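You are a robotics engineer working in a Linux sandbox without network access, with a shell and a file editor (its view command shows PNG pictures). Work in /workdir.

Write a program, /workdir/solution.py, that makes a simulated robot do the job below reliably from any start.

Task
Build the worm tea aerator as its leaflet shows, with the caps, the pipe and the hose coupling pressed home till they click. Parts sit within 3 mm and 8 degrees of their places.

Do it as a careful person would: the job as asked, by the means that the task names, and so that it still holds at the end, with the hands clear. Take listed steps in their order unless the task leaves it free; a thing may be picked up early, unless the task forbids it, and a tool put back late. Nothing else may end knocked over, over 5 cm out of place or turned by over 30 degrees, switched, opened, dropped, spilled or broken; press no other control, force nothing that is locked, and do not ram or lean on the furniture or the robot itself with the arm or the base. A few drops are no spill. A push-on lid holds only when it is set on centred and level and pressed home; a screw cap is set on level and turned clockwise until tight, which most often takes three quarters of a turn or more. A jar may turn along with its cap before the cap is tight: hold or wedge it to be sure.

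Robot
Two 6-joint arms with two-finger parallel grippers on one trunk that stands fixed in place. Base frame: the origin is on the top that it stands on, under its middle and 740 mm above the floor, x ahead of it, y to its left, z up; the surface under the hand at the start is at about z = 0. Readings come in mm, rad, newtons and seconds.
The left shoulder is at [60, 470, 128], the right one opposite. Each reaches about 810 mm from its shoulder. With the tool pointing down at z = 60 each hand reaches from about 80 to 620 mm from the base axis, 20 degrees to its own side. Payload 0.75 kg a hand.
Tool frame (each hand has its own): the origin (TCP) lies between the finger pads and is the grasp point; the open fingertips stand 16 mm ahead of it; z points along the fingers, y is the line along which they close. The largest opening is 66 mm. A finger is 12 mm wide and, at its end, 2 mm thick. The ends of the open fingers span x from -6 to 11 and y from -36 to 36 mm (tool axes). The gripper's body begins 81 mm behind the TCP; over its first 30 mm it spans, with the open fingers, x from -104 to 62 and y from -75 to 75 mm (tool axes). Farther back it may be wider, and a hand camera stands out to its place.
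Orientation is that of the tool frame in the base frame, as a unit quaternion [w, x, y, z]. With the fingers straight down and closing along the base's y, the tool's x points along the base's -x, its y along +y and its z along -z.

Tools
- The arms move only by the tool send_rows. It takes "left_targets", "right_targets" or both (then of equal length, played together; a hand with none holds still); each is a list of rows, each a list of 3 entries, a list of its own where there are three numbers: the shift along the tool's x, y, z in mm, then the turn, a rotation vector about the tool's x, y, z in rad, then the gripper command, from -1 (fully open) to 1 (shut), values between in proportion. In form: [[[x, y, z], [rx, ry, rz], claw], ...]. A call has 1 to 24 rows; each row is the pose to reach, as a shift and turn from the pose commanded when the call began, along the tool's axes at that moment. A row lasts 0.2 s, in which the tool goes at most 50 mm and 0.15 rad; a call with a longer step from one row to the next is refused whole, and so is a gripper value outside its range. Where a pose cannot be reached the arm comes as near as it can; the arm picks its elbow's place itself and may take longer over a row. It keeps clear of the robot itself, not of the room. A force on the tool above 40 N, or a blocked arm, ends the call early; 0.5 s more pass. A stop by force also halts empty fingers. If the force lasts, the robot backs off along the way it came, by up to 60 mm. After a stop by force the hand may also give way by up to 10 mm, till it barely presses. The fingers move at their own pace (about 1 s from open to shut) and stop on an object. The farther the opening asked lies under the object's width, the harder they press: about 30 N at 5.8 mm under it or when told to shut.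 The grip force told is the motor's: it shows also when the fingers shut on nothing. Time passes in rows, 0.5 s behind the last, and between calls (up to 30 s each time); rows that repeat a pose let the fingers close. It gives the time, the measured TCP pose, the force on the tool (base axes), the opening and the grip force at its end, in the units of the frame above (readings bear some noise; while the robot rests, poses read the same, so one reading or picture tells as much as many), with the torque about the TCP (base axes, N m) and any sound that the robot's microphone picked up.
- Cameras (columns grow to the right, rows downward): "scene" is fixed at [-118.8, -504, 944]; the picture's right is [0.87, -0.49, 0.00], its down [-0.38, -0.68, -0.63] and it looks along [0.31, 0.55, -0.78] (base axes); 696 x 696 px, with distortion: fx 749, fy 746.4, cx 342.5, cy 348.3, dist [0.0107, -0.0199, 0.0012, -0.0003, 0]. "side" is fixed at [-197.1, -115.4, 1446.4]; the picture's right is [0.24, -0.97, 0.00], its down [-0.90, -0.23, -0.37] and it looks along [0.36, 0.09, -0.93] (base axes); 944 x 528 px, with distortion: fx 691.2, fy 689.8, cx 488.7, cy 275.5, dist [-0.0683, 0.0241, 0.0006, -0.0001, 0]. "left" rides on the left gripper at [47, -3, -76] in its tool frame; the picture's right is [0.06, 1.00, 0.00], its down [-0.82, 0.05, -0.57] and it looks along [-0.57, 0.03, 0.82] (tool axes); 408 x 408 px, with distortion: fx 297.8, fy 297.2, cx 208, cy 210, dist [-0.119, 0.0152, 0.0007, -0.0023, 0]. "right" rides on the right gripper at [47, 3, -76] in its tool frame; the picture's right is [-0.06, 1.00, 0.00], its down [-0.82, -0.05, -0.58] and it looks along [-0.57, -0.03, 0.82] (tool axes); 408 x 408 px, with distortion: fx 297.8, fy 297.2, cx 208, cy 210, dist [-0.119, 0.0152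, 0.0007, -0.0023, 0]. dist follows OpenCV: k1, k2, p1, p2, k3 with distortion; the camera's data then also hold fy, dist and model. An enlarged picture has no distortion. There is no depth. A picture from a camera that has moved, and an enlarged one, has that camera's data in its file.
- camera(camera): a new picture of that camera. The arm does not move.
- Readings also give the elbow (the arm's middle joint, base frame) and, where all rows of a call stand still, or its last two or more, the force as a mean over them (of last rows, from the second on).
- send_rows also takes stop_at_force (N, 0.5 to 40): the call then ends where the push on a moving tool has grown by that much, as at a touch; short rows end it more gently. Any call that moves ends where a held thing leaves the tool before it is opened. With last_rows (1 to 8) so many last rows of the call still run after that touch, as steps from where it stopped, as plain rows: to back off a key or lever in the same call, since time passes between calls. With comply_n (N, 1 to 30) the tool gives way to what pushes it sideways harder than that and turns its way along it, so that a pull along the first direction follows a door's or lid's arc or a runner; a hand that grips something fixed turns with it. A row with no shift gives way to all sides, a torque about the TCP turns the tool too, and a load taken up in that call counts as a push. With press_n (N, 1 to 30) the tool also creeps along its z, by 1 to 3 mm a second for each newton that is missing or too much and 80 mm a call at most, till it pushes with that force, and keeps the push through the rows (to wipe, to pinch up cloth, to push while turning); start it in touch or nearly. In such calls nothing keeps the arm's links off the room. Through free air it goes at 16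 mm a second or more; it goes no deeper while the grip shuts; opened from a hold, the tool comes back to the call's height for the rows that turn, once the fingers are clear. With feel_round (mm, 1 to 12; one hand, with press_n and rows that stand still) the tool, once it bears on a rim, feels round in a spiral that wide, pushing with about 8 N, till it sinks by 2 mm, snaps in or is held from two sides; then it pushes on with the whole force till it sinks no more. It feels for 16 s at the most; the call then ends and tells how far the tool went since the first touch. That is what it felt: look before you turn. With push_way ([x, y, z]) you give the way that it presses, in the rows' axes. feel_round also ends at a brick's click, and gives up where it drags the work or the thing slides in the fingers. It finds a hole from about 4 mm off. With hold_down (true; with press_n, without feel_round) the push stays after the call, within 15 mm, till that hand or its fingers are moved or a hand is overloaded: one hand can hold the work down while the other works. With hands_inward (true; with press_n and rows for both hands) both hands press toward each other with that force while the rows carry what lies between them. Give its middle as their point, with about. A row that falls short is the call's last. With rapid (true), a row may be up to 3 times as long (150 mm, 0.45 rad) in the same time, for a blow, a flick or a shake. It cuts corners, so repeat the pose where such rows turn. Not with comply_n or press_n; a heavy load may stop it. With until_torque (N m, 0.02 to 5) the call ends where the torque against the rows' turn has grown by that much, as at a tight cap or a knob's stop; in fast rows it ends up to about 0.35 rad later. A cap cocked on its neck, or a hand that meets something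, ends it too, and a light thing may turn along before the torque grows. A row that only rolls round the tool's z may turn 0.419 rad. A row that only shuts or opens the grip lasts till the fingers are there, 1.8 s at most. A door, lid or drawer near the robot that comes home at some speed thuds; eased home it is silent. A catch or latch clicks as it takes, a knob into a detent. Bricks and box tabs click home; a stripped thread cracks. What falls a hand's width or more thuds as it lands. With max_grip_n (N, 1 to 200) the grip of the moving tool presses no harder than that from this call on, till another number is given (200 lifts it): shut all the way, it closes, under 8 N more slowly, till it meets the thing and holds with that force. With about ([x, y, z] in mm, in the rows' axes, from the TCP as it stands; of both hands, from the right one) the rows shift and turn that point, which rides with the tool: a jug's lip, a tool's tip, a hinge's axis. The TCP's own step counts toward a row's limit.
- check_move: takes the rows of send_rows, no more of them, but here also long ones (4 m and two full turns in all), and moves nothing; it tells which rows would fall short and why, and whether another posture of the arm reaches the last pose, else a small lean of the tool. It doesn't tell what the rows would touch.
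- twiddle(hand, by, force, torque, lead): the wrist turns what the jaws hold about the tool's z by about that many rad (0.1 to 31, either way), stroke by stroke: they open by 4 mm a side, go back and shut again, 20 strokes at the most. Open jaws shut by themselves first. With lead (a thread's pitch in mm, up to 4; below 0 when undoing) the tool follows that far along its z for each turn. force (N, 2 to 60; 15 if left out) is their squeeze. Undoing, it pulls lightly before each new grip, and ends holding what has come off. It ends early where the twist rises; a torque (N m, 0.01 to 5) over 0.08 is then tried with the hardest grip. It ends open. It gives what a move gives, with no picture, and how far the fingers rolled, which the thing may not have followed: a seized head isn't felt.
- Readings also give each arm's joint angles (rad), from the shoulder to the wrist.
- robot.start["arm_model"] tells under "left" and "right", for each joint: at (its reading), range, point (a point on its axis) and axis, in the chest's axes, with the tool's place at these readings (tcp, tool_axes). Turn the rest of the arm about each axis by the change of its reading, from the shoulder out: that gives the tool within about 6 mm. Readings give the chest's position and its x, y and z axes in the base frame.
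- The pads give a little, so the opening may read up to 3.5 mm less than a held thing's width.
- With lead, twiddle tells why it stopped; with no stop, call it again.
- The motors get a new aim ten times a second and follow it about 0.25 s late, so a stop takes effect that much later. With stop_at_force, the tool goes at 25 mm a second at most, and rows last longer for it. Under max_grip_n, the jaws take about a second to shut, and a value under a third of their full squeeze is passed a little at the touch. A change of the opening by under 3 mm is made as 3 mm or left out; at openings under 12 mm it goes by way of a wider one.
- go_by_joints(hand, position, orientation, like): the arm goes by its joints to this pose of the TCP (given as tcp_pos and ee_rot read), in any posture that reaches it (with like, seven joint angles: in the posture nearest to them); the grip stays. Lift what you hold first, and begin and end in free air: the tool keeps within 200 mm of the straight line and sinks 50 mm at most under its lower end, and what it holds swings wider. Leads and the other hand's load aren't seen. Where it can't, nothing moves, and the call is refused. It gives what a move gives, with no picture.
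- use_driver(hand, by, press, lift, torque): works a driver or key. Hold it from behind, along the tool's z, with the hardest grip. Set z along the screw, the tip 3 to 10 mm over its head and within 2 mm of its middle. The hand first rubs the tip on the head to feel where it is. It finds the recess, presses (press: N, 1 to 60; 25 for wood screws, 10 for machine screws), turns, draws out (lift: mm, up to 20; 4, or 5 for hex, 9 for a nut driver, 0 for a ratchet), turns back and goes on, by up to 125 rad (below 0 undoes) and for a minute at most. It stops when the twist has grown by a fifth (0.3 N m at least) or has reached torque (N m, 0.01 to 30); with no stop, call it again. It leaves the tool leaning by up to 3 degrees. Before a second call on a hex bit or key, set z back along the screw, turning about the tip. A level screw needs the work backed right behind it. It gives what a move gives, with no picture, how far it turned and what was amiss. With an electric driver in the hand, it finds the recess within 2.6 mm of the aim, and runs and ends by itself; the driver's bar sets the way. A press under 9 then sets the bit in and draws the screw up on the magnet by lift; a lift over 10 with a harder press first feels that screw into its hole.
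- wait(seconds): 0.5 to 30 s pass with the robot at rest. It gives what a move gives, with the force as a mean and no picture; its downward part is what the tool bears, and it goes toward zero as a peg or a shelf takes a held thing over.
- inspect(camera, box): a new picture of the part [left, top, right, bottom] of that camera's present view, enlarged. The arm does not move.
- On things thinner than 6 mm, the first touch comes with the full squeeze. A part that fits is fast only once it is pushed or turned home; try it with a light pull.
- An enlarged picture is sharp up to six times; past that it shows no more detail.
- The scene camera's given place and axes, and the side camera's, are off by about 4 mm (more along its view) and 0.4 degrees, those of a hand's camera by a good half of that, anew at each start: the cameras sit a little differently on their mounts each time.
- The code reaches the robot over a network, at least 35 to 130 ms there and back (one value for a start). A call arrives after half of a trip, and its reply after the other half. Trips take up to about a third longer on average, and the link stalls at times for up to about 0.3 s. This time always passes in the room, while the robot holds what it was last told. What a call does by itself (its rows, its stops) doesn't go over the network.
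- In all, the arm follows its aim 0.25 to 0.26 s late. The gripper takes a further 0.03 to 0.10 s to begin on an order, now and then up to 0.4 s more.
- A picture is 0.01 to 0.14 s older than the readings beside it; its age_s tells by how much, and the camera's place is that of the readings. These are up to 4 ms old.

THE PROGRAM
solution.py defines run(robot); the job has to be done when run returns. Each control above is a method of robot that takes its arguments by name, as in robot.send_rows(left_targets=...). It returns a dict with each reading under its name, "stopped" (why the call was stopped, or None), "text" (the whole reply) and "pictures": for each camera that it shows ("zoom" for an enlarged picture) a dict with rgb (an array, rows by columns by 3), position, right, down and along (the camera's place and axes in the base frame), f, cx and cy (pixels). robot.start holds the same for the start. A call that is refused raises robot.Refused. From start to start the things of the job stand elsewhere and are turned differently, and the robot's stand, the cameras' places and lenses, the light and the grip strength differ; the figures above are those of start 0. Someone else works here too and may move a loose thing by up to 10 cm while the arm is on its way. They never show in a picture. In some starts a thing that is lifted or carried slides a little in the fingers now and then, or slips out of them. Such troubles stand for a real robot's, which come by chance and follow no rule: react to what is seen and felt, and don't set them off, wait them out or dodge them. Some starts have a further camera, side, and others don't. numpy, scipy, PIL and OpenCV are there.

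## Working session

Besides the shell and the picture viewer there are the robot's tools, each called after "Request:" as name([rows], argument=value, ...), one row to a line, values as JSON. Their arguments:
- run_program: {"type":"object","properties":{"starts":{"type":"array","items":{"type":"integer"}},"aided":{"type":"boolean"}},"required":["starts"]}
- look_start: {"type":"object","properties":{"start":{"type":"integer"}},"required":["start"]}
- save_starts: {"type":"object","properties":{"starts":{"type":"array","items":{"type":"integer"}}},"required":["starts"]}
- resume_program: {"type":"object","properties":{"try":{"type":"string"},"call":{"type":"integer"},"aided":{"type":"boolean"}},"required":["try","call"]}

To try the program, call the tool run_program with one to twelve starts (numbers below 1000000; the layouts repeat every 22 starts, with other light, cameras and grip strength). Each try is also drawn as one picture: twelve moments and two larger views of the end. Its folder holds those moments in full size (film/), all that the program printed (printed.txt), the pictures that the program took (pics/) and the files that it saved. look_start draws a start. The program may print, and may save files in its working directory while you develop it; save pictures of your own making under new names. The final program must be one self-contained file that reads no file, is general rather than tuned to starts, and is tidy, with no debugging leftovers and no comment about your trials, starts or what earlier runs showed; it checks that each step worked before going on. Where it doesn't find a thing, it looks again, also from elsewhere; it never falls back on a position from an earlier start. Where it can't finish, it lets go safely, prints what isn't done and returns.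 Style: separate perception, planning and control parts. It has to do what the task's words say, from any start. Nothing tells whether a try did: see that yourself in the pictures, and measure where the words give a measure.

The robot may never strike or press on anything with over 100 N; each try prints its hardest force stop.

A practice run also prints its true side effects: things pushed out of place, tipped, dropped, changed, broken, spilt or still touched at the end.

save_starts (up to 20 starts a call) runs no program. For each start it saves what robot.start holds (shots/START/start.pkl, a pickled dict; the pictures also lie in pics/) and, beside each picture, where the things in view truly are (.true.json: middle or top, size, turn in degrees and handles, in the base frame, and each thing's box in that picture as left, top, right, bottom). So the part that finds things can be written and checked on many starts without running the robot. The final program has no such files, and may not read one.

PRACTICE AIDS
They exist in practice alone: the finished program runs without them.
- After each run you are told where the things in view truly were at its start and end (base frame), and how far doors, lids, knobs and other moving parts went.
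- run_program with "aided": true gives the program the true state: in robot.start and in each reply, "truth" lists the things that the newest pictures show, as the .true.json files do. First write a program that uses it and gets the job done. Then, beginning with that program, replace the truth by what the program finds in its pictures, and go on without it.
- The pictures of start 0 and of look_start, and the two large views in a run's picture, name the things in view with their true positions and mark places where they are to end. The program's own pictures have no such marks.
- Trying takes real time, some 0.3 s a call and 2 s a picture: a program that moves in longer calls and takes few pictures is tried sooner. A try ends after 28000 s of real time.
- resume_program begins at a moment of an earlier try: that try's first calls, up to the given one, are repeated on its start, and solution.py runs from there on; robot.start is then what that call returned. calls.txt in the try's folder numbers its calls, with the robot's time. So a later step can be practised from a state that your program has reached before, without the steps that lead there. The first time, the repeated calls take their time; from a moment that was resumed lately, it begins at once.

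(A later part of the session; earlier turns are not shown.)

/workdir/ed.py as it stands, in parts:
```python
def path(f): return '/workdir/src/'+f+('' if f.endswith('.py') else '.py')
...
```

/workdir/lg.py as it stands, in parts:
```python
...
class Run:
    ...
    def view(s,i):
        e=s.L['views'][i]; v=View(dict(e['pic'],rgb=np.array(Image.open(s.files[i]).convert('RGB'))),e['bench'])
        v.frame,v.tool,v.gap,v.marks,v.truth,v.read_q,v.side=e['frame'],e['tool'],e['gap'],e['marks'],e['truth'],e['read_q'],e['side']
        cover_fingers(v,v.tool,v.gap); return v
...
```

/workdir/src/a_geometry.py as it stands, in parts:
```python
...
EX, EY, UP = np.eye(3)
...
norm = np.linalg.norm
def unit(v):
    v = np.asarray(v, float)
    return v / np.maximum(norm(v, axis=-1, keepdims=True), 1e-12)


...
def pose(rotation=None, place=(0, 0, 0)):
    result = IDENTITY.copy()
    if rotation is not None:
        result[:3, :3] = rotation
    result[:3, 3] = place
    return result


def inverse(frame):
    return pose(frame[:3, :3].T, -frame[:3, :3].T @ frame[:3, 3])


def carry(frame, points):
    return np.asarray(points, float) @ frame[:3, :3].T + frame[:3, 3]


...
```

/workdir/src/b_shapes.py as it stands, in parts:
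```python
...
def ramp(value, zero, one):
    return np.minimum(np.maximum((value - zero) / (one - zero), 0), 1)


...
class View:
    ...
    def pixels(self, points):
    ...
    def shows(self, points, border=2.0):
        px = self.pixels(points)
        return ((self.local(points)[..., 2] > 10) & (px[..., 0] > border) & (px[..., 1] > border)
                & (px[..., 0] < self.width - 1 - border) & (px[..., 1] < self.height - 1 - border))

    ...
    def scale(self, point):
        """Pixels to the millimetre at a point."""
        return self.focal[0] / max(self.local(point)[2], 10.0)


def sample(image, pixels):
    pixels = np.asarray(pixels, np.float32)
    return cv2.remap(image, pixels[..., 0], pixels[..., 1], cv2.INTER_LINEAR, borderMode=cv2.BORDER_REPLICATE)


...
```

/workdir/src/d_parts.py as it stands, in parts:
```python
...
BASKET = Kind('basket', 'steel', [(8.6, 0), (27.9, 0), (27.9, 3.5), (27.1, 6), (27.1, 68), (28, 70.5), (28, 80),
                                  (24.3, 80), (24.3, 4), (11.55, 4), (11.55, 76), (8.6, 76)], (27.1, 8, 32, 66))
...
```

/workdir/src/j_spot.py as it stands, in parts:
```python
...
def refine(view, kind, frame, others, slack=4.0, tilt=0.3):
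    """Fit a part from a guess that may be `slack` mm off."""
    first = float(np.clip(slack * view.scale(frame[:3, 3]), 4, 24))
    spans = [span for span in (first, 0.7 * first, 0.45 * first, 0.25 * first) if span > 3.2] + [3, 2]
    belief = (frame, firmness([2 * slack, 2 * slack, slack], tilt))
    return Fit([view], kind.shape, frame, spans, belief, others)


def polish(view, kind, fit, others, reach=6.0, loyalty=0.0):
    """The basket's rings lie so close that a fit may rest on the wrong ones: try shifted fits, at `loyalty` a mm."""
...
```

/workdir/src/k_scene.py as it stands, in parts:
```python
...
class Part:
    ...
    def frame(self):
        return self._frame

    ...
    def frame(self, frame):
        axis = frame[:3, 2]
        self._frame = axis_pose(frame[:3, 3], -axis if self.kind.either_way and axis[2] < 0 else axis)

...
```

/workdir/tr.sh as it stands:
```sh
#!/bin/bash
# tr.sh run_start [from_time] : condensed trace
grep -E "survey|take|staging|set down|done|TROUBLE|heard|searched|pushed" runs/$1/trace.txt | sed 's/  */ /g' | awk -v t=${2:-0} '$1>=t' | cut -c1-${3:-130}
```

```bash
cd /workdir; cat src/f_arm.py; cat lg.py; cat tmp/b2.py; cat tmp/dev.json
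```

```text
from e_gripper import *  # DEV
from devtrace import *  # DEV

# ======================================================================================
# Control: one arm
# ======================================================================================

WRIST_FLEX = 0.5 * DEG                                          # for each N m
STIFFNESS = np.array([60.0, 240.0, 310.0, 15.0, 100.0, 15.0])    # of the joints' servos, N m a radian


def claw_for(gap):
    return float(np.clip(1 - 2 * gap / WIDE_OPEN, -1, 1))


class Trouble(Exception):
    """A step did not go as planned; the scene has to be looked at anew."""


class Bump(Trouble):
    """The hand has met something."""


class Slip(Trouble):
    """The part has left the fingers."""


class NoWay(Trouble):
    """There is no clear way to a pose."""


class Missing(Trouble):
    """A part is not at the place where it was."""

    def __init__(self, kind, place):
        super().__init__(f'the {kind.name} is not where it was')
        self.kind, self.place = kind, place


class Unseen(Trouble):
    """A search of the whole bench has not found a part."""


class Lost(Trouble):
    """The base is not where it was."""


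class Arm:
    """One arm: its readings corrected by calibration, moves that allow for joint friction, and its camera."""

    def __init__(self, robot, side):
        self.robot, self.side = robot, side
        self.kinematics = Kinematics(robot.start['arm_model'][side], np.array(robot.start['chest position']))
        self.errors = np.zeros(9)            # joint zero offsets, then the flex of shoulder, elbow and wrist
        self.told_mounts, self.greys = [], []
        self.mount_error, self.mount_score = np.eye(4), 0.6
        self.lag_trim = np.zeros((2, 6))
        self.claw = -1.0
        self.take(robot.start)
        self.commanded = self.read_tool
        self.spare_view = View(robot.start['pictures'][side])
        self.note_mount(self.spare_view)
        self.heard = ''

    # ---- state

    def take(self, reply):
        w, x, y, z = reply[self.side + '_ee_rot']
        self.read_tool = pose(Rotation.from_quat([x, y, z, w]).as_matrix(), reply[self.side + '_tcp_pos'])
        self.joint_readings = [float(angle) for angle in reply[self.side + '_joint angles']]
        self.read_q = self.angles_of(self.read_tool, self.kinematics.from_readings(self.joint_readings))
        self.gap = reply[self.side + '_finger_gap']
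        self.squeeze = abs(reply[self.side + '_gripper_force'])
        self.force = np.array(reply[self.side + '_wrist_force'])

    def angles_of(self, tool, q):
        """Joint angles near q that give this tool pose."""
        scale = np.array([1, 1, 1, 100, 100, 100])
        for _ in range(2):
            now, points, axes = self.kinematics.chain(q)
            slopes = np.c_[np.cross(axes, now[:3, 3] - points), axes].T * scale[:, None]
            q = q + np.linalg.solve(slopes.T @ slopes + 100 * np.eye(6), slopes.T @ (difference(tool, now) * scale))
        return q

    def loads(self, q):
        """Gravity's torque on each joint in N m, from rough link masses."""
        tool, points, axes = self.kinematics.chain(q)
        centres = np.array([points[1] + 0.7 * (points[2] - points[1]), points[2] + 0.4 * (points[3] - points[2]),
                            points[2] + 0.85 * (points[3] - points[2]), *carry(tool, [(0, 0, -155), (-22, 0, -100)])])
        weights = np.triu(np.ones((6, 5)), -1) * [0.8, 0.8, 0.32, 0.4, 0.6] * 9.81e-3
        return (np.cross(axes, weights @ centres - points * weights.sum(1, keepdims=True)) @ -UP)

    def correction(self, q, errors=None):
        """True joint angles less read ones."""
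        errors = self.errors if errors is None else errors
        flex = np.r_[0, errors[6:8], np.full(3, WRIST_FLEX + errors[8])]
        return errors[:6] + flex * self.loads(q)

    @property
    def q(self):
        return self.read_q + self.correction(self.read_q)

    @property
    def tool(self):
        return self.kinematics.tool(self.q)

    def holds(self, width):
        return abs(self.gap - width + 1) < 3.2 and self.squeeze > 3

    # ---- camera

    def note_mount(self, view):
        self.told_mounts.append(difference(inverse(self.read_tool) @ view.told, np.eye(4)))
        self.told_mount = nudged(np.eye(4), np.median(self.told_mounts, axis=0))

    @property
    def mount(self):
        return self.mount_error @ self.told_mount

    def camera_pose(self, read_q, errors=None):
        return self.kinematics.tool(read_q + self.correction(read_q, errors)) @ self.mount

    def look(self, at=None):
        """A picture from the hand; with `at`, enlarged to hold these points."""
        box = None if at is None else self.zoom_box(at)
        if box is None:
            reply = self.robot.camera(camera=self.side)
            picture = reply['pictures'][self.side]
            if len(self.greys) < 8:
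                self.greys.append(usual_grey(picture['rgb']))
        else:
            reply = self.robot.inspect(camera=self.side, box=box)
            picture = reply['pictures']['zoom']
        view = View(picture, np.median(self.greys, axis=0))
        if len(self.told_mounts) < 25:
            self.note_mount(view)
        view.arm, view.gap = self, self.gap
        view.read_q = self.angles_of(view.told @ inverse(self.told_mount), self.read_q)
        self.place_view(view)
        trace_view(view, reply)  # DEV
        return view

    def place_view(self, view):
        view.frame = self.camera_pose(view.read_q)
        view.tool = view.frame @ inverse(self.mount)
        cover_fingers(view, view.tool, view.gap)
        return view

    def lens(self, tool=None):
        """The camera as it would stand with the tool at this pose."""
        self.spare_view.frame = (self.tool if tool is None else tool) @ self.mount
        return self.spare_view

    def zoom_box(self, points):
        lens = self.lens()
        px = np.clip(lens.pixels(points), 0, [lens.width, lens.height])
        size = max(np.ptp(px, axis=0).max() + 16, lens.width / 6)
        if size > 0.85 * min(lens.width, lens.height):
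            return None
        corner = np.clip((px.min(0) + px.max(0) - size) / 2, 0, [lens.width - size, lens.height - size])
        return [int(c) for c in (*corner, *(corner + size))]

    # ---- motion

    def lags(self, q):
        """How far the command leads each joint while it moves up (first row) or down."""
        load = self.loads(q)
        both = np.array([[0.12, 0.12, -0.07, 0.13, 0.12, 0.2], [-0.12, -0.22, -0.85, -0.15, -0.25, -0.2]])
        both[:, 1] += -0.12 * load[1] + np.array([0.065, -0.065]) * abs(load[1])
        both[:, 2] += np.array([-0.03, -0.12]) * (load[2] - 4.7)
        both[:, 3] -= 0.35 * load[3]
        return both * DEG + self.lag_trim

    def aim(self, q, going):
        """The pose to command for the true joint angles q; `going` is each joint's direction, from -1 to 1."""
        up, down = self.lags(q)
        return self.kinematics.tool(q - self.correction(q) + (up + down) / 2 + going * (up - down) / 2)

    def call(self, name, **arguments):
        try:
            reply = getattr(self.robot, name)(**arguments)
        except self.robot.Refused as refusal:
            raise Trouble(f'{name} refused: {refusal}')
        self.take(reply)
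        self.heard += reply['text']
        trace(self, name, reply)  # DEV
        if 'out of reach' in reply['text']:
            self.commanded = self.read_tool
            raise Bump('the arm fell short')
        if reply['stopped']:
            self.commanded = self.read_tool
            raise (Bump if 'force' in reply['stopped'] or 'block' in reply['stopped'] else Slip)(reply['stopped'])
        return reply

    def targets(self, aims, claw):
        """Commanded poses as the robot's rows."""
        moves = [inverse(self.commanded) @ aim for aim in aims]
        return {self.side + '_targets': [[move[:3, 3].tolist(), turn_vector(move).tolist(), claw] for move in moves]}

    def clears_body(self, postures, gap):
        """Ask the robot whether it would let the hand reach these postures, and a little more, so near its own body."""
        over = self.kinematics.raised(postures[0], 120)
        aims = [self.aim(q, np.zeros(6)) for q in (*np.linspace(self.q, over, 10)[1:], *postures)]
        inward = [unit((self.kinematics.shoulder - aim[:3, 3]) * [1, 1, 0]) for aim in aims]
        try:
            reply = self.robot.check_move(**self.targets([shifted(aim, 3 * way) for aim, way in zip(aims, inward)], claw_for(gap)))
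        except self.robot.Refused:
            return False
        note('   check_move', reply['text'][:110])  # DEV
        short = re.search(r'short: row ([\d, ]+)', reply['text'])
        return not short or int(short[1].split(',')[-1]) <= len(aims) - len(postures)

    def send(self, aims):
        """Play commanded poses as rows, adding rows where a step would be too long."""
        rows, last = [], self.commanded
        for aim in aims:
            step = difference(aim, last)
            count = int(max(norm(step[:3]) / 48, norm(step[3:]) / 0.145)) + 1
            rows += [nudged(last, step * (k + 1) / count) for k in range(count)]
            last = aim
        while rows:
            count = len(rows) if len(rows) <= 24 else min(24, len(rows) - 6)
            self.call('send_rows', **self.targets(rows[:count], self.claw))
            self.commanded, rows = rows[count - 1], rows[count:]
            LOG['calls'][-1]['commanded'] = self.commanded  # DEV

    def pin(self):
        """Command the present pose outright, so that rows count from a known pose again."""
        goal = self.aim(self.q, np.zeros(6))
        x, y, z, w = Rotation.from_matrix(goal[:3, :3]).as_quat().tolist()
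        self.call('go_by_joints', hand=self.side, position=goal[:3, 3].tolist(), orientation=[w, x, y, z],
                  like=self.joint_readings)
        self.commanded = goal

    def rise(self, height):
        """Straight up from wherever a stop has left the hand."""
        self.send([shifted(self.commanded, UP * min(h, height)) for h in np.arange(8, height + 24, 8)])
        self.pin()

    def feel_down(self):
        """Straight down until the hand or its load touches something."""
        aims = [shifted(self.commanded, -UP * depth) for depth in np.linspace(0, self.tool[2, 3], 24)]
        with contextlib.suppress(Bump):
            self.call('send_rows', **self.targets(aims, self.claw), stop_at_force=8)
        self.commanded = self.read_tool

    def follow(self, path, pace=30.0, pause=0, free=True):
        """Pass through true joint angles at `pace` mm a row, then ease the motors into their dead band.

        In `free` air, what each joint then lacks is its lag in this posture, and is allowed for from then on."""
        aims, start, last, going = [], self.q, self.q, np.zeros(6)
        for q in path:
            step = difference(self.kinematics.tool(q), self.kinematics.tool(last))
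            count = int(max(norm(step[:3]), np.abs(q - last).max() * 330, norm(step[3:]) * 280) / pace) + 1
            going = np.clip(going + (q - last) / (0.04 * DEG), -1, 1)
            aims += [self.aim(last + (q - last) * min((k + 1) / count, 1), going) for k in range(count + pause)]
            last = q
        self.send(aims + aims[-1:] * (3 - pause) + [self.aim(last, going * 0.3)])
        trace_move(self, start, last, going, free)  # DEV
        if free:
            lack = np.clip(last - self.q, -0.5 * DEG, 0.5 * DEG)
            self.lag_trim += 0.4 * lack * np.array([going > 0.9, going < -0.9])
            self.lag_trim = np.clip(self.lag_trim, -0.8 * DEG, 0.8 * DEG)

    def straight(self, tool, spacing=12.0):
        """Joint angles along the straight way to a tool pose."""
        start = self.tool
        step = difference(tool, start)
        count = int(max(norm(step[:3]), 150 * norm(step[3:])) / spacing) + 1
        path = [self.q]
        for k in range(count):
            q = self.kinematics.posture(nudged(start, step * (k + 1) / count), margin=0.02, spare=1.0, bent=0.1)
            if q is None or np.abs(q - path[-1]).max() > 1.0:
                raise Trouble('the straight way leaves the reach')
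            path.append(q)
        return path[1:]

    def line(self, tool, pace=13.0, free=True):
        self.follow(self.straight(tool, min(pace * 0.95, 12.0)), pace, free=free)

    def settle(self, tool, point, tolerance, pace=13.0):
        """Bring a point that rides on the tool to its place: within `tolerance` sideways, thrice that in height."""
        for _ in range(5):
            miss = (carry(self.tool, point) - carry(tool, point)) / [1, 1, 3]
            if norm(miss) < tolerance and norm(difference(self.tool, tool)[3:]) < 0.015:
                return
            self.line(tool, pace)

    def yielding(self, q, point, force):
        """How far the joints give way when the tool's point pushes with a force."""
        tool, points, axes = self.kinematics.chain(q)
        return np.cross(axes, carry(tool, point) - points) @ force / 1000 / STIFFNESS

    def push(self, q, point, forces):
        """Press with one force after another, a row each, at the posture q."""
        self.send([self.aim(q + self.yielding(q, point, force), np.zeros(6)) for force in forces])

    def set_gap(self, gap):
        self.claw = claw_for(gap)
        self.send([self.commanded])
"""lg.py run v1 v2 ... : overlays of logged fits"""
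from meas import *
import n_job as J
from n_job import *
KN={st[0].kind.name:st[0].kind for st in STEPS}
class Run:
    def __init__(s,name):
        s.dir=glob.glob('/workdir/runs/'+name)[0]; s.L=pickle.load(open(s.dir+'/log.pkl','rb'))
        s.files=[f for f in sorted(glob.glob(s.dir+'/pics/*.png'),key=lambda f:int(os.path.basename(f).split('_')[0])) if not os.path.basename(f).startswith('000_')]
    def view(s,i):
        e=s.L['views'][i]; v=View(dict(e['pic'],rgb=np.array(Image.open(s.files[i]).convert('RGB'))),e['bench'])
        v.frame,v.tool,v.gap,v.marks,v.truth,v.read_q,v.side=e['frame'],e['tool'],e['gap'],e['marks'],e['truth'],e['read_q'],e['side']
        cover_fingers(v,v.tool,v.gap); return v
    def shape(s,m):
        if m[0]=='base':
            return Shape(*m[4]) if isinstance(m[4],list) else base_shape([])
        return KN[m[0].replace('held ','')].shape
    def overlay(s,i,up=1):
        v=s.view(i); im=cv2.resize(v.rgb,None,fx=up,fy=up,interpolation=cv2.INTER_CUBIC)
        for m in v.marks: draw(v,s.shape(m),m[1],im,up)
        return im,'%d '%i+' '.join('%s %.2f'%(m[0][:4],m[2]) for m in v.marks)[:50]
if __name__=='__main__':
    R=None; out=[]
    for a in sys.argv[1:]:
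        if 'start' in a: R=Run(a)
        elif a[0]=='r': out.append((R.view(int(a[1:])).rgb,a))
        else: out.append(R.overlay(int(a)))
    mont([o[0] for o in out],'tmp/m.png',min(len(out),4),408 if len(out)<5 else 360,[o[1] for o in out])
import sys; sys.path.insert(0,'/workdir')
from lg import *
import i_furniture as I, time
I.note=lambda *a: print(*a,end=' ')
def survey(name):
    R=Run(name)
    n=int([l for l in open(R.dir+'/trace.txt') if ' survey ' in l][0].split()[2][1:])+1
    arms={}
    import pickle
    st=pickle.load(open('/workdir/shots/%d/start.pkl'%(int(name.split('start')[1])%22),'rb'))
    views=[]
    for i in range(n):
        e=R.L['views'][i]
        if e['pic']['f']<320 or e['pic'].get('dist') is not None:
            v=R.view(i); s=e['side']
            if s not in arms:
                class Rb: start=st
                a=arms[s]=Arm(Rb,s); a.errors,a.mount_error,a.told_mount=R.L['arms'][s]
            v.arm=arms[s]; views.append(arms[s].place_view(v))
    return R,views,arms
def truth(name,what):
    import json
    for f in glob.glob('/workdir/shots/%d/pics/*.true.json'%(int(name.split('start')[1])%22)):
        t=json.load(open(f)); t=t if isinstance(t,list) else t.get('things',t)
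        for x in t:
            if what in x['name']: return np.array(x['centre'])
if __name__=='__main__':
  for name in sys.argv[1:]:
    R,views,arms=survey(name); t=time.time()
    B=find_boards(views); print(name,len(views),'%.1fs'%(time.time()-t))
    for b in B:
        ev=[peg_evidence(views,Board(b.frame@pose(turn_z(h)),p)) for h in (0,math.pi) for p in (b.pegs,SMALL_PEGS if b.pegs is LARGE_PEGS else LARGE_PEGS)]
        print('   ',b.frame[:2,3].round(),b.pegs is LARGE_PEGS,np.round(ev,2),(carry(b.frame,HOLDER)-truth(name,'pipe'))[:2].round(1) if b.pegs is LARGE_PEGS else '')
{"27":{"steps":[0],"built":3},
 "14":{"steps":[3,4,5,6,7],"faults":[["weak","pipe",0],["drop","collar",0,0.5],["drop","lid",0,0.4],["weak","coupling",0]]},
 "35":{"steps":[3,4,5,6,7],"faults":[["drop","pipe",0,0.4],["drop","basket",0,0.4]]},
 "4":{"steps":[3,4,5,6,7],"faults":[["drop","pipe",0,0.7],["drop","coupling",0,0.6],["drop","lid",0,0.9]]}}
```

```bash
cd /workdir; grep -n "basket" runs/019_start36/trace.txt | head -20; ./tr.sh 019_start36 0 190 | awk '/take basket/{f=1} f' | head -60; python3 lg.py 019_start36 112 113 115 117
```

```text
8:  90.3 c59 v24 survey basket(430,-226,49;0;1.3) collar(351,-117,20;2;1.7) gasket(407,198,6;2;1.2) lid(252,-279,16;11;1.7) stone(434,249,32;0;1.6) gasket(501,241,6;1;1.5) cap(307,232,17;3;1.8) cap(300,328,17;0;1.9) stone(381,411,31;0;1.6) stone(449,451,29;1;1.6) gasket(375,281,15;3;1.6) stone(499,426,22;0;1.6) cap(264,482,9;1;1.3) cap(253,395,12;90;1.4) gasket(462,358,10;1;1.1) coupling(417,-338,15;88;0.9) pipe(432,-276,92;0;0.0)
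362: 769.9 c410 v109 take basket [ 428.7  -227.13   53.11] [0.01 0.01 1.  ] right lean 38.00 cost 0.64 
 769.9 c410 v109 take basket [ 428.7 -227.13 53.11] [0.01 0.01 1. ] right lean 38.00 cost 0.64 
 806.8 c426 v113 TROUBLE Lost the base is not where it was
 821.9 c434 v117 TROUBLE Lost the base is not where it was
 842.3 c442 v121 TROUBLE Lost the base is not where it was
 864.5 c454 v127 TROUBLE Lost the base is not where it was
 882.9 c462 v131 TROUBLE Lost the base is not where it was
 908.1 c474 v137 TROUBLE Lost the base is not where it was
 927.0 c482 v141 TROUBLE Lost the base is not where it was
 951.3 c493 v146 TROUBLE Lost the base is not where it was
 970.2 c501 v150 TROUBLE Lost the base is not where it was
1000.3 c515 v157 TROUBLE Lost the base is not where it was
1019.4 c523 v161 TROUBLE Lost the base is not where it was
1042.8 c535 v167 TROUBLE Lost the base is not where it was
1061.8 c543 v171 TROUBLE Lost the base is not where it was
1092.1 c558 v178 TROUBLE Lost the base is not where it was
1111.1 c566 v182 TROUBLE Lost the base is not where it was
1135.2 c577 v187 TROUBLE Lost the base is not where it was
1154.0 c585 v191 TROUBLE Lost the base is not where it was
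1177.2 c597 v197 TROUBLE Lost the base is not where it was
1196.2 c605 v201 TROUBLE Lost the base is not where it was
1226.4 c619 v208 TROUBLE Lost the base is not where it was
1243.0 c625 v209 set down [ 179.38 -119.53 39.98] [-0. -0.01 1. ] force [-2. -2.4 1. ]
```

View /workdir/tmp/m.png

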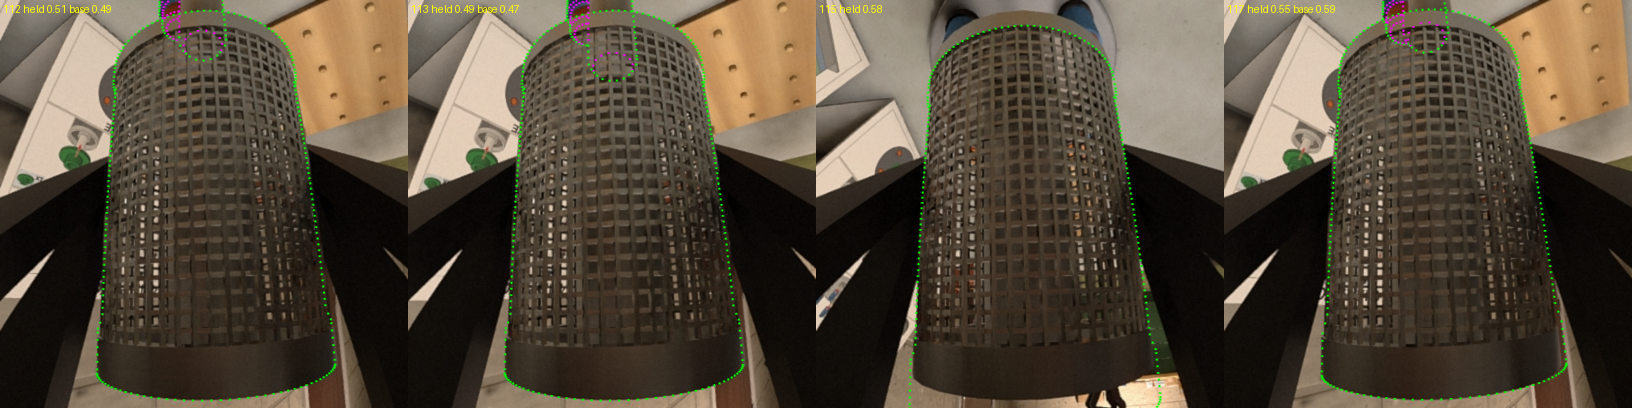

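```bash
cd /workdir; for d in runs/016_start* runs/019_start*; do echo -n "$(basename $d): "; awk '/take basket/{f=1} /done basket/{print "done",$7; exit} f&&/seating lean/{printf "lean %s ",$6} f&&/ base /{printf "b%s/%s ",$5,$6} f&&/ held /{printf "h%s/%s ",$5,$6} f&&/sunk/{printf "SUNK "}' $d/trace.txt | cut -c1-220; echo; done | grep -v '^$'
```

```text
016_start0: lean 37.86 h0.62/173 b0.66/59 h0.62/173 b0.68/55 SUNK h0.63/173 b0.50/532 done 0.30
016_start14: 
016_start2: 
016_start23: lean 30.00 h0.58/156 b0.69/53 h0.62/219 b0.70/83 SUNK h0.62/224 b0.59/577 done 0.11
016_start26: lean 19.83 h0.57/396 b0.72/175 h0.56/396 b0.75/179 SUNK h0.56/396 b0.56/566 done -0.11
016_start27: 
016_start28: lean 19.82 h0.53/404 b0.71/118 h0.54/403 b0.72/121 SUNK h0.54/403 b0.58/517 done -0.39
016_start29: lean 19.89 h0.53/384 b0.72/175 h0.58/385 b0.75/195 SUNK h0.58/383 b0.58/524 done -0.15
016_start31: 
016_start33: lean 30.12 h0.67/236 b0.70/42 h0.67/234 b0.68/53 SUNK h0.67/235 b0.57/520 done -0.95
016_start34: lean 19.96 h0.58/393 b0.69/138 h0.58/393 b0.73/186 SUNK h0.57/393 b0.59/514 done -0.18
016_start35: 
019_start14: lean 37.67 h0.57/175 b0.89/43 h0.53/177 b0.89/46 SUNK h0.56/177 b0.61/330 done 0.90
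019_start24: lean 19.89 h0.58/391 b0.67/168 h0.57/391 b0.72/176 SUNK h0.57/392 b0.56/525 done 0.14
019_start35: lean 30.07 lean 38.30 h0.61/180 b0.83/29 h0.59/182 b0.87/35 SUNK h0.58/182 b0.54/324 done -3.74
019_start36: lean 37.92 h0.51/186 b0.49/21 h0.49/186 b0.47/18 bLost/the h0.57/144 h0.58/139 h0.51/149 lean 35.81 h0.55/179 b0.59/17 bLost/the h0.59/185 h0.56/145 h0.51/142 lean 38.27 h0.49/141 b0.40/45 bLost/the h0.52/156 h0.56/135 h
019_start37: lean 20.16 h0.55/348 b0.66/142 h0.53/348 b0.68/164 SUNK h0.55/348 b0.54/540 done 0.02
019_start39: lean 30.13 h0.52/161 b0.67/44 h0.54/155 b0.61/64 SUNK h0.57/156 b0.56/568 done -0.75
019_start4: h0.60/433 
019_start40: lean 20.15 h0.58/397 b0.76/150 h0.58/397 b0.78/178 SUNK h0.58/397 b0.57/533 done -0.21
019_start41: lean 30.20 h0.56/153 b0.69/40 h0.57/139 b0.69/68 SUNK h0.59/213 b0.56/574 done 0.35
019_start49: lean 20.14 h0.59/410 b0.65/139 h0.59/410 b0.71/173 SUNK h0.57/410 b0.57/537 done -0.45
019_start53: lean 30.04 h0.51/173 b0.68/60 h0.58/161 b0.77/54 SUNK h0.59/162 b0.56/524 done -0.70
019_start57: lean 29.78 h0.53/165 b0.70/56 h0.64/233 b0.71/82 SUNK h0.66/234 b0.56/566 done -0.24
```

```bash
cd /workdir; cat > tmp/k1.py <<'E'
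import sys; sys.path.insert(0,'/workdir')
from lg import *
def roughness(view,frame,r,z,face=False):
    angle=np.arange(0,2*math.pi,0.45/r); radial=np.c_[np.cos(angle),np.sin(angle),0*angle]
    pts=radial*r+UP*(z-40); sight=unit(carry(inverse(frame),view.eye)-pts)
    ok=((-sight[:,2] if face else (sight*radial).sum(1))>(0.15 if face else 0.45))&view.shows(carry(frame,pts))
    px=view.pixels(carry(frame,pts))[None]
    ok&=sample(view.covered,px)[0]<0.5
    g=np.log(sample(view.tone,px)[0].mean(1)+15)
    d=np.abs(g-(np.roll(g,4)+np.roll(g,-4))/2); ok=ok&np.roll(ok,4)&np.roll(ok,-4)
    return d[ok].mean() if ok.sum()>10 else np.nan
if __name__=='__main__':
  for a in sys.argv[1:]:
    if 'start' in a: R=Run(a); continue
    v=R.view(int(a))
    for m in v.marks:
        if 'basket' in m[0]:
            print(a,m[0],'%.2f'%m[2],'scale %.1f'%v.scale(m[1][:3,3]),' '.join('%3.0f'%(1000*roughness(v,m[1],27.5,z)) for z in list(np.arange(-2,13,1.0)))+' | '+' '.join('%3.0f'%(1000*roughness(v,m[1],27.5,z)) for z in np.arange(65,82,1.0)),'| %3.0f'%(1000*roughness(v,m[1],18,0,True)))
E
python3 tmp/k1.py 019_start36 110 111 112 113 114 115 116 117 019_start35 45 46 47 48 49 50 51; for d in 019_start24 019_start39 019_start57; do v=$(awk '/take basket/{print substr($3,2); exit}' runs/$d/trace.txt); python3 tmp/k1.py $d $((v+1)) $((v+2)) $((v+3)) $((v+4)); done
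```

```text
110 basket 0.75 scale 1.3 nan nan nan nan nan nan nan nan nan nan nan nan nan nan nan | nan 104  95  71  45  46  45  34  16   4   4   7  14  14  12   9   5 | nan
111 basket 0.56 scale 2.7 nan nan nan  42  16  22  18  19  39 101  97 172 301 275 215 | 219 146  88 175 181 121 303  37  24  25  23  26  26  27  24  11 188 | nan
112 held basket 0.51 scale 3.6 130 123  12   5   6   7  23 159 157  79 252 121 100 197 109 | 141  85 138 197  82 116 120  51  20  21  22  23  24  25  27  62  90 | nan
113 held basket 0.49 scale 3.6 123 116  15   6   4   6  13 116 136  82 204 129  63 177 120 | 162  98 147 204  89 121 108  44  26  27  23  22  22  25  26  61  81 | nan
114 held basket 0.57 scale 3.7   7  24 152 164  91 233 151  59 226 186  73 244 169  53 204 | 166 176  23  22  22  22  23  19  19  25  66 137 nan nan nan nan nan | nan
115 held basket 0.58 scale 3.8   7  22 120 144  93 283 182 107 264 153 127 226 140 130 199 | 140  34  25  27  28  26  23  26  25 324 604 449 nan nan nan nan nan | nan
116 held basket 0.51 scale 3.8 238 202  21   6   5   5   6  77 225  73 148 242  95 146 232 | 129 103 207  90  78  98  27  23  25  25  27  24  29  68 137 316 nan | nan
117 held basket 0.55 scale 3.7 142 130  42   7   6   6   5  74 299  88 144 244  84 151 202 | 277 132  65 204 133  75 133 189  28  29  28  30  27  31  30  82  77 | nan
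45 basket 0.37 scale 1.0  28  28  28  27  27  28  29  30  33  37  40  40  37  35  34 | nan nan nan nan nan nan nan nan nan nan nan nan nan nan nan nan nan |  17
45 basket 0.58 scale 1.0   3   3   5   7  10  10   9   9  12  14  13  12  12  15  22 |  33  34  32  30  28  26  26  27  25  21  17  13  11  10  10  10   9 | nan
46 basket 0.62 scale 1.3  37  41  23  13  10  10   9  10  10  10  15  33  44  40  41 |  20  25  29  27  24  24  25  26  22  19  15   9   7   6   6   5   5 |  20
47 basket 0.43 scale 2.4   5   7   9   9   9   9   9   9   9  22 146 326 227 147 130 | 178 257 206 164 255 205 168 264 208 163 133  17  18  18  18  19   9 | nan
48 held basket 0.61 scale 3.3 114 108  30   6   6   6   5   4   6   7  99 286 214  74 110 | 129 237 128 127 211 116  94 141 103  92  73  23  24  24  23  46  60 | nan
49 held basket 0.59 scale 3.3 112  99  23   6   5   6   5   6   6  11 146 297 140  96 249 | 199 199  79 155 176  91 108 135 102 102  64  21  21  22  17  45  47 | nan
50 held basket 0.58 scale 3.3 147 125  24   7   5   4   4   6   5  13 146 301 142 105 217 | 191 227  79 167 192  72 125 121  82  92  63  17  14  18  14  41  55 | nan
51 basket 0.49 scale 1.2  18  15  13  10   8   7   7   6   8  11  14  19  21  25  26 |  35  37  35  35  35  33  31  32  28  19  11   5   5   8   8   8   6 | nan
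110 basket 0.77 scale 1.3 nan nan nan nan nan nan nan nan nan nan nan nan nan nan nan | nan nan nan nan nan nan nan  22  13   6   5   6   6   4  13   9   9 | nan
111 basket 0.63 scale 2.5 nan nan nan nan nan nan nan nan nan nan nan nan nan nan nan | 234 187 103 258 169 115 215  18   6   7   7   5   7   7   6   8   7 | nan
112 held basket 0.58 scale 3.3 nan nan nan nan nan nan  44 256 305 145 255 174  98 170 103 | 258 144  65 263 181  99 320  21  18  14  18  18  16  19  18  13 147 | nan
113 held basket 0.57 scale 3.3 nan nan nan nan nan nan  44 250 284 123 224 172  71 140 126 | 292 145  75 274 162 108 327  17  14  15  16  17  17  17  17  14 156 | nan
112 basket 0.76 scale 1.4 nan nan nan nan nan nan nan nan nan nan nan nan nan nan nan | nan nan nan  48  43  35  34  24   8   7   7   8   9  10  10   7   5 | nan
113 basket 0.57 scale 2.6  16  15  19  23  19  16  26  58 106  82  96 146 140 128 175 |  95 143  51 132 141  89 198  35  13  14  17  19  16  18  17  11   9 | nan
114 held basket 0.52 scale 3.5 119  76  16  10   9   8  19 161 260  80 213 158  71 215 172 | 201 150 132 198 171 121 215  93  29  23  28  27  26  29  26  24  20 | nan
115 held basket 0.54 scale 3.5 150  87  20   6   7   8  15  98 306  94 198 242  76 173 219 | 205 211 110 223 181 105 218 160  30  33  26  33  28  27  25  28  23 | nan
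115 basket 0.71 scale 1.3   7   8   8   8   8  13  20  28  36  43  49  48  44  38  36 |  47  49  52  54  46  35  26  14   7   7   7   5   7   8   8   7   7 | nan
116 basket 0.52 scale 2.5  10  10   8  10   9  10   9  24  68  79  62  83  73  72 138 | 192 119  57 190 134  57 163  26  10  10  11  11  11  11  12   9   7 | nan
117 held basket 0.53 scale 3.4  92  49  13   7   7   7  19  82 210  75 152 181  58 156 180 | 155 138 128 135 130 119 212  83  26  24  25  23  24  23  26  46  51 | nan
118 held basket 0.64 scale 3.4 111  75  17   6   5   5  16  54 213  99 138 192  85 104 207 | 172 198 104 151 109 106 153 173  24  23  26  28  23  26  26  36  61 | nan
```

```bash
cd /workdir; cat > tmp/k2.py <<'E'
import sys; sys.path.insert(0,'/workdir')
from lg import *
BANDS=np.array([(1.5,0),(3,0),(6,1),(7,1),(69,1),(70.5,1),(72.5,0),(74,0),(77,0)])
def banding(view, frame):
    angle = np.arange(0, 2 * math.pi, 0.016)
    radial = np.c_[np.cos(angle), np.sin(angle), 0 * angle]
    points = 27.5 * radial + UP * (BANDS[:, :1, None] - BASKET.half)
    facing = (unit(carry(inverse(frame), view.eye) - points) * radial).sum(-1) > 0.3
    px = view.pixels(carry(frame, points))
    light = np.log(sample(view.tone, px).mean(-1) + 15)
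    shown = facing & view.shows(carry(frame, points)) & (sample(view.covered, px) < 0.5)
    shown &= np.roll(shown, 4, 1) & np.roll(shown, -4, 1)
    ripple = np.abs(2 * light - np.roll(light, 4, 1) - np.roll(light, -4, 1))
    rough = ramp((ripple * shown).sum(1) / (shown.sum(1) + 1), 0.06, 0.12)
    return np.mean((shown.sum(1) > 15) * (2 * rough - 1) * (2 * BANDS[:, 1] - 1))
if __name__=='__main__':
  for a in sys.argv[1:]:
    if 'start' in a: R=Run(a); continue
    v=R.view(int(a))
    for m in v.marks:
        if 'basket' in m[0]:
            out=[]
            for flip in (0,1):
                fr=m[1]@pose(Rotation.from_rotvec([math.pi*flip,0,0]).as_matrix())
                fit=polish(v,BASKET,refine(v,BASKET,fr,[],1.5,0.08),[],4.0,0.015)
                out.append('%.2f/%.2f/%d band %.2f (%.2f) d %.1f'%(fit.score,fit.outline_score,fit.count,banding(v,fit.frame),banding(v,fr),norm(fit.frame[:3,3]-fr[:3,3])))
            print(a,m[0],'%.2f'%m[2],'scale %.1f'%v.scale(m[1][:3,3]),' || '.join(out))
E
python3 tmp/k2.py 019_start36 110 111 112 113 114 115 116 117 019_start35 45 46 47 48 49 50 51; for d in 019_start24 019_start39 019_start57; do v=$(awk '/take basket/{print substr($3,2); exit}' runs/$d/trace.txt); python3 tmp/k2.py $d $((v+1)) $((v+2)) $((v+3)) $((v+4)); done
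```

```text
110 basket 0.75 scale 1.3 0.75/0.50/213 band 0.83 (0.83) d 0.1 || 0.52/0.45/124 band 0.03 (0.07) d 0.4
111 basket 0.56 scale 2.7 0.54/0.54/416 band 0.56 (0.56) d 0.0 || 0.53/0.57/294 band 0.02 (-0.01) d 0.2
112 held basket 0.51 scale 3.6 0.51/0.51/184 band 1.00 (1.00) d 0.0 || 0.49/0.49/186 band 0.04 (0.04) d 0.2
113 held basket 0.49 scale 3.6 0.50/0.50/186 band 1.00 (1.00) d 0.0 || 0.48/0.48/186 band 0.03 (0.09) d 0.2
114 held basket 0.57 scale 3.7 0.60/0.60/141 band -0.18 (-0.11) d 0.7 || 0.60/0.60/145 band -0.53 (-0.52) d 0.2
115 held basket 0.58 scale 3.8 0.59/0.59/137 band -0.22 (-0.22) d 0.1 || 0.51/0.51/142 band -0.11 (-0.11) d 0.1
116 held basket 0.51 scale 3.8 0.52/0.52/150 band 0.89 (0.90) d 0.3 || 0.55/0.55/183 band 0.11 (-0.10) d 2.9
117 held basket 0.55 scale 3.7 0.56/0.56/180 band 1.00 (1.00) d 0.2 || 0.49/0.49/184 band 0.11 (0.11) d 0.2
45 basket 0.37 scale 1.0 0.38/0.38/115 band 0.19 (0.18) d 0.4 || 0.33/0.35/181 band 0.19 (0.06) d 0.5
45 basket 0.58 scale 1.0 0.58/0.66/154 band 0.11 (0.11) d 0.6 || 0.66/0.69/104 band 0.11 (0.11) d 0.4
46 basket 0.62 scale 1.3 0.62/0.68/154 band 0.11 (0.11) d 0.0 || 0.64/0.66/211 band 0.21 (0.20) d 0.5
47 basket 0.43 scale 2.4 0.42/0.48/364 band 0.11 (0.11) d 0.5 || 0.53/0.49/274 band 0.78 (0.78) d 0.6
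48 held basket 0.61 scale 3.3 0.60/0.60/181 band 0.11 (0.11) d 0.3 || 0.62/0.62/181 band 1.00 (1.00) d 0.2
49 held basket 0.59 scale 3.3 0.59/0.59/182 band 0.11 (0.11) d 0.0 || 0.60/0.60/181 band 0.84 (0.88) d 0.1
50 held basket 0.58 scale 3.3 0.58/0.58/180 band 0.11 (0.11) d 0.0 || 0.59/0.59/181 band 0.88 (0.89) d 0.2
51 basket 0.49 scale 1.2 0.47/0.69/223 band 0.13 (0.13) d 0.7 || 0.71/0.67/147 band 0.11 (0.11) d 1.0
110 basket 0.77 scale 1.3 0.77/0.64/254 band 0.19 (0.20) d 0.3 || 0.65/0.63/158 band 0.11 (0.02) d 0.6
111 basket 0.63 scale 2.5 0.62/0.54/447 band 1.00 (1.00) d 0.1 || 0.55/0.54/292 band 0.22 (0.11) d 1.0
112 held basket 0.58 scale 3.3 0.58/0.51/393 band 1.00 (1.00) d 0.0 || 0.54/0.58/230 band 0.11 (0.11) d 0.4
113 held basket 0.57 scale 3.3 0.57/0.49/393 band 1.00 (1.00) d 0.0 || 0.53/0.57/229 band 0.11 (0.11) d 0.4
112 basket 0.76 scale 1.4 0.77/0.65/258 band 0.23 (0.23) d 0.0 || 0.62/0.61/161 band 0.11 (0.11) d 0.6
113 basket 0.57 scale 2.6 0.57/0.44/452 band 1.00 (1.00) d 0.0 || 0.55/0.56/306 band 0.45 (0.11) d 1.3
114 held basket 0.52 scale 3.5 0.53/0.53/164 band 1.00 (1.00) d 0.3 || 0.56/0.56/165 band 0.11 (0.11) d 0.5
115 held basket 0.54 scale 3.5 0.55/0.55/161 band 1.00 (1.00) d 0.9 || 0.51/0.51/165 band 0.11 (0.11) d 0.9
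115 basket 0.71 scale 1.3 0.71/0.59/244 band 0.18 (0.18) d 0.2 || 0.59/0.59/160 band 0.18 (0.17) d 0.3
116 basket 0.52 scale 2.5 0.52/0.44/440 band 1.00 (1.00) d 0.0 || 0.53/0.53/296 band 0.11 (0.11) d 0.8
117 held basket 0.53 scale 3.4 0.53/0.53/163 band 1.00 (1.00) d 0.0 || 0.51/0.52/165 band 0.11 (0.11) d 0.3
118 held basket 0.64 scale 3.4 0.65/0.65/233 band 1.00 (1.00) d 0.0 || 0.57/0.57/214 band 0.11 (0.11) d 0.1
```

```bash
cd /workdir; awk '/take coupling/{f=1} f' runs/019_start14/trace.txt | cut -c1-200 | head -40; python3 lg.py 019_start14 63 64 65 66
```

```text
 399.9 c213 v57 take coupling [ 418.87 -336.89   13.11] [-0.79  0.61 -0.  ] right lean 59.00 cost 5.25 
 414.1 c219 v59    follow 0.80 0.82 0.80 116 [0.54 0.51 0.44]
 414.1 c219 v59    near look [0.54 0.51 1.31] 0.08 lean 45.00
 418.2 c221 v59    grasp miss [ 0.64  0.51 -0.2 ]
 418.2 c221 v59    grasp miss [ 0.64  0.51 -0.2 ]
 419.3 c222 v59    gap 24.40 squeeze 28.60
 422.3 c223 v59    seating lean 44.97 drop 0.00 q [ 1.03  0.43  1.27 -0.01  0.65  0.  ] cost 0.33
 429.3 c226 v60    held 0.76 102 [-2.19 -0.51 -0.54  0.2  -1.09 -0.19]
 429.3 c226 v60    base 0.76 151 [ 0.64  0.24 -0.33 -0.06 -0.06 -0.01]
 429.3 c226 v60    over seat [ 0.12  0.83 22.9 ]
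 431.4 c228 v61    held 0.73 103 [ 0.06 -0.08 -0.1  -0.   -0.25  0.  ]
 431.4 c228 v61    base 0.84 184 [ 0.31 -0.29  0.08 -0.08 -0.08 -0.01]
 431.4 c228 v61    over seat [-1.01 -0.67  6.38]
 437.9 c232 v61    settled [0.17 0.65 3.12]
 440.1 c233 v61    sunk [ 0.35  1.03 -2.4 ] force [2.7 5.2 6.7] sight [ 0.51  0.78 -0.37]
 441.4 c234 v61    pushed [-0.36 -0.38 -7.55] force [ 2.1  5.  11.6]
 443.6 c235 v61 FAULT ['weak', 'coupling', 0]
 443.6 c236 v62    held 0.73 96 [-1.41 -0.02  1.16  0.17  6.99 -0.22]
 443.6 c236 v62    no click [0.07 0.28 6.18]
 443.6 c236 v62    down 0.00 [0.07 0.28 6.18] force [-0.1 -0.2  6. ]
 449.8 c240 v63    base 0.79 214 [-1.2  -0.66  0.01 -0.25  0.15 -0.14]
 449.8 c240 v63    check 0.81 0.83 74 [-0.53  0.32  6.17 -0.95 -0.64  0.  ]
 449.8 c240 v63 done coupling False 6.17
 449.8 c240 v63    thumbing left lean 24.00 depth 0.00 cost 1.30
 459.7 c244 v64    base 0.38 118 [ 1.29  0.87 -0.35 -0.    0.05  0.  ]
 459.7 c244 v64 TROUBLE Lost the base is not where it was
 466.0 c248 v66    base 0.75 222 [ 0.26  0.45 -0.05 -0.1   0.42 -0.14]
 466.0 c248 v66    check 0.78 0.85 72 [ 0.41 -0.06  5.21 -1.54  0.47  0.01]
 466.0 c248 v66 done coupling False 5.21
 466.0 c248 v66    thumbing left lean 24.00 depth 0.00 cost 0.80
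 469.7 c251 v67    base 0.38 120 [ 1.13 -0.05 -0.23 -0.03  0.06 -0.03]
 469.7 c251 v67 TROUBLE Lost the base is not where it was
 479.2 c255 v69    base 0.75 222 [ 0.7   1.07  0.04 -0.1   0.46 -0.11]
 479.2 c255 v69    check 0.78 0.84 74 [ 0.39 -0.    5.27 -1.51  0.51  0.01]
 479.2 c255 v69 done coupling False 5.27
 479.2 c255 v69    thumbing left lean 24.00 depth 0.00 cost 0.80
 483.1 c258 v70    base 0.39 118 [ 1.29 -0.04 -0.2   0.02  0.04  0.04]
 483.1 c258 v70 TROUBLE Lost the base is not where it was
 493.5 c262 v72    base 0.75 224 [-0.68  0.14 -0.19 -0.13  0.45 -0.06]
 493.5 c262 v72    check 0.80 0.86 74 [ 0.39 -0.02  5.36 -1.52  0.52  0.01]
```

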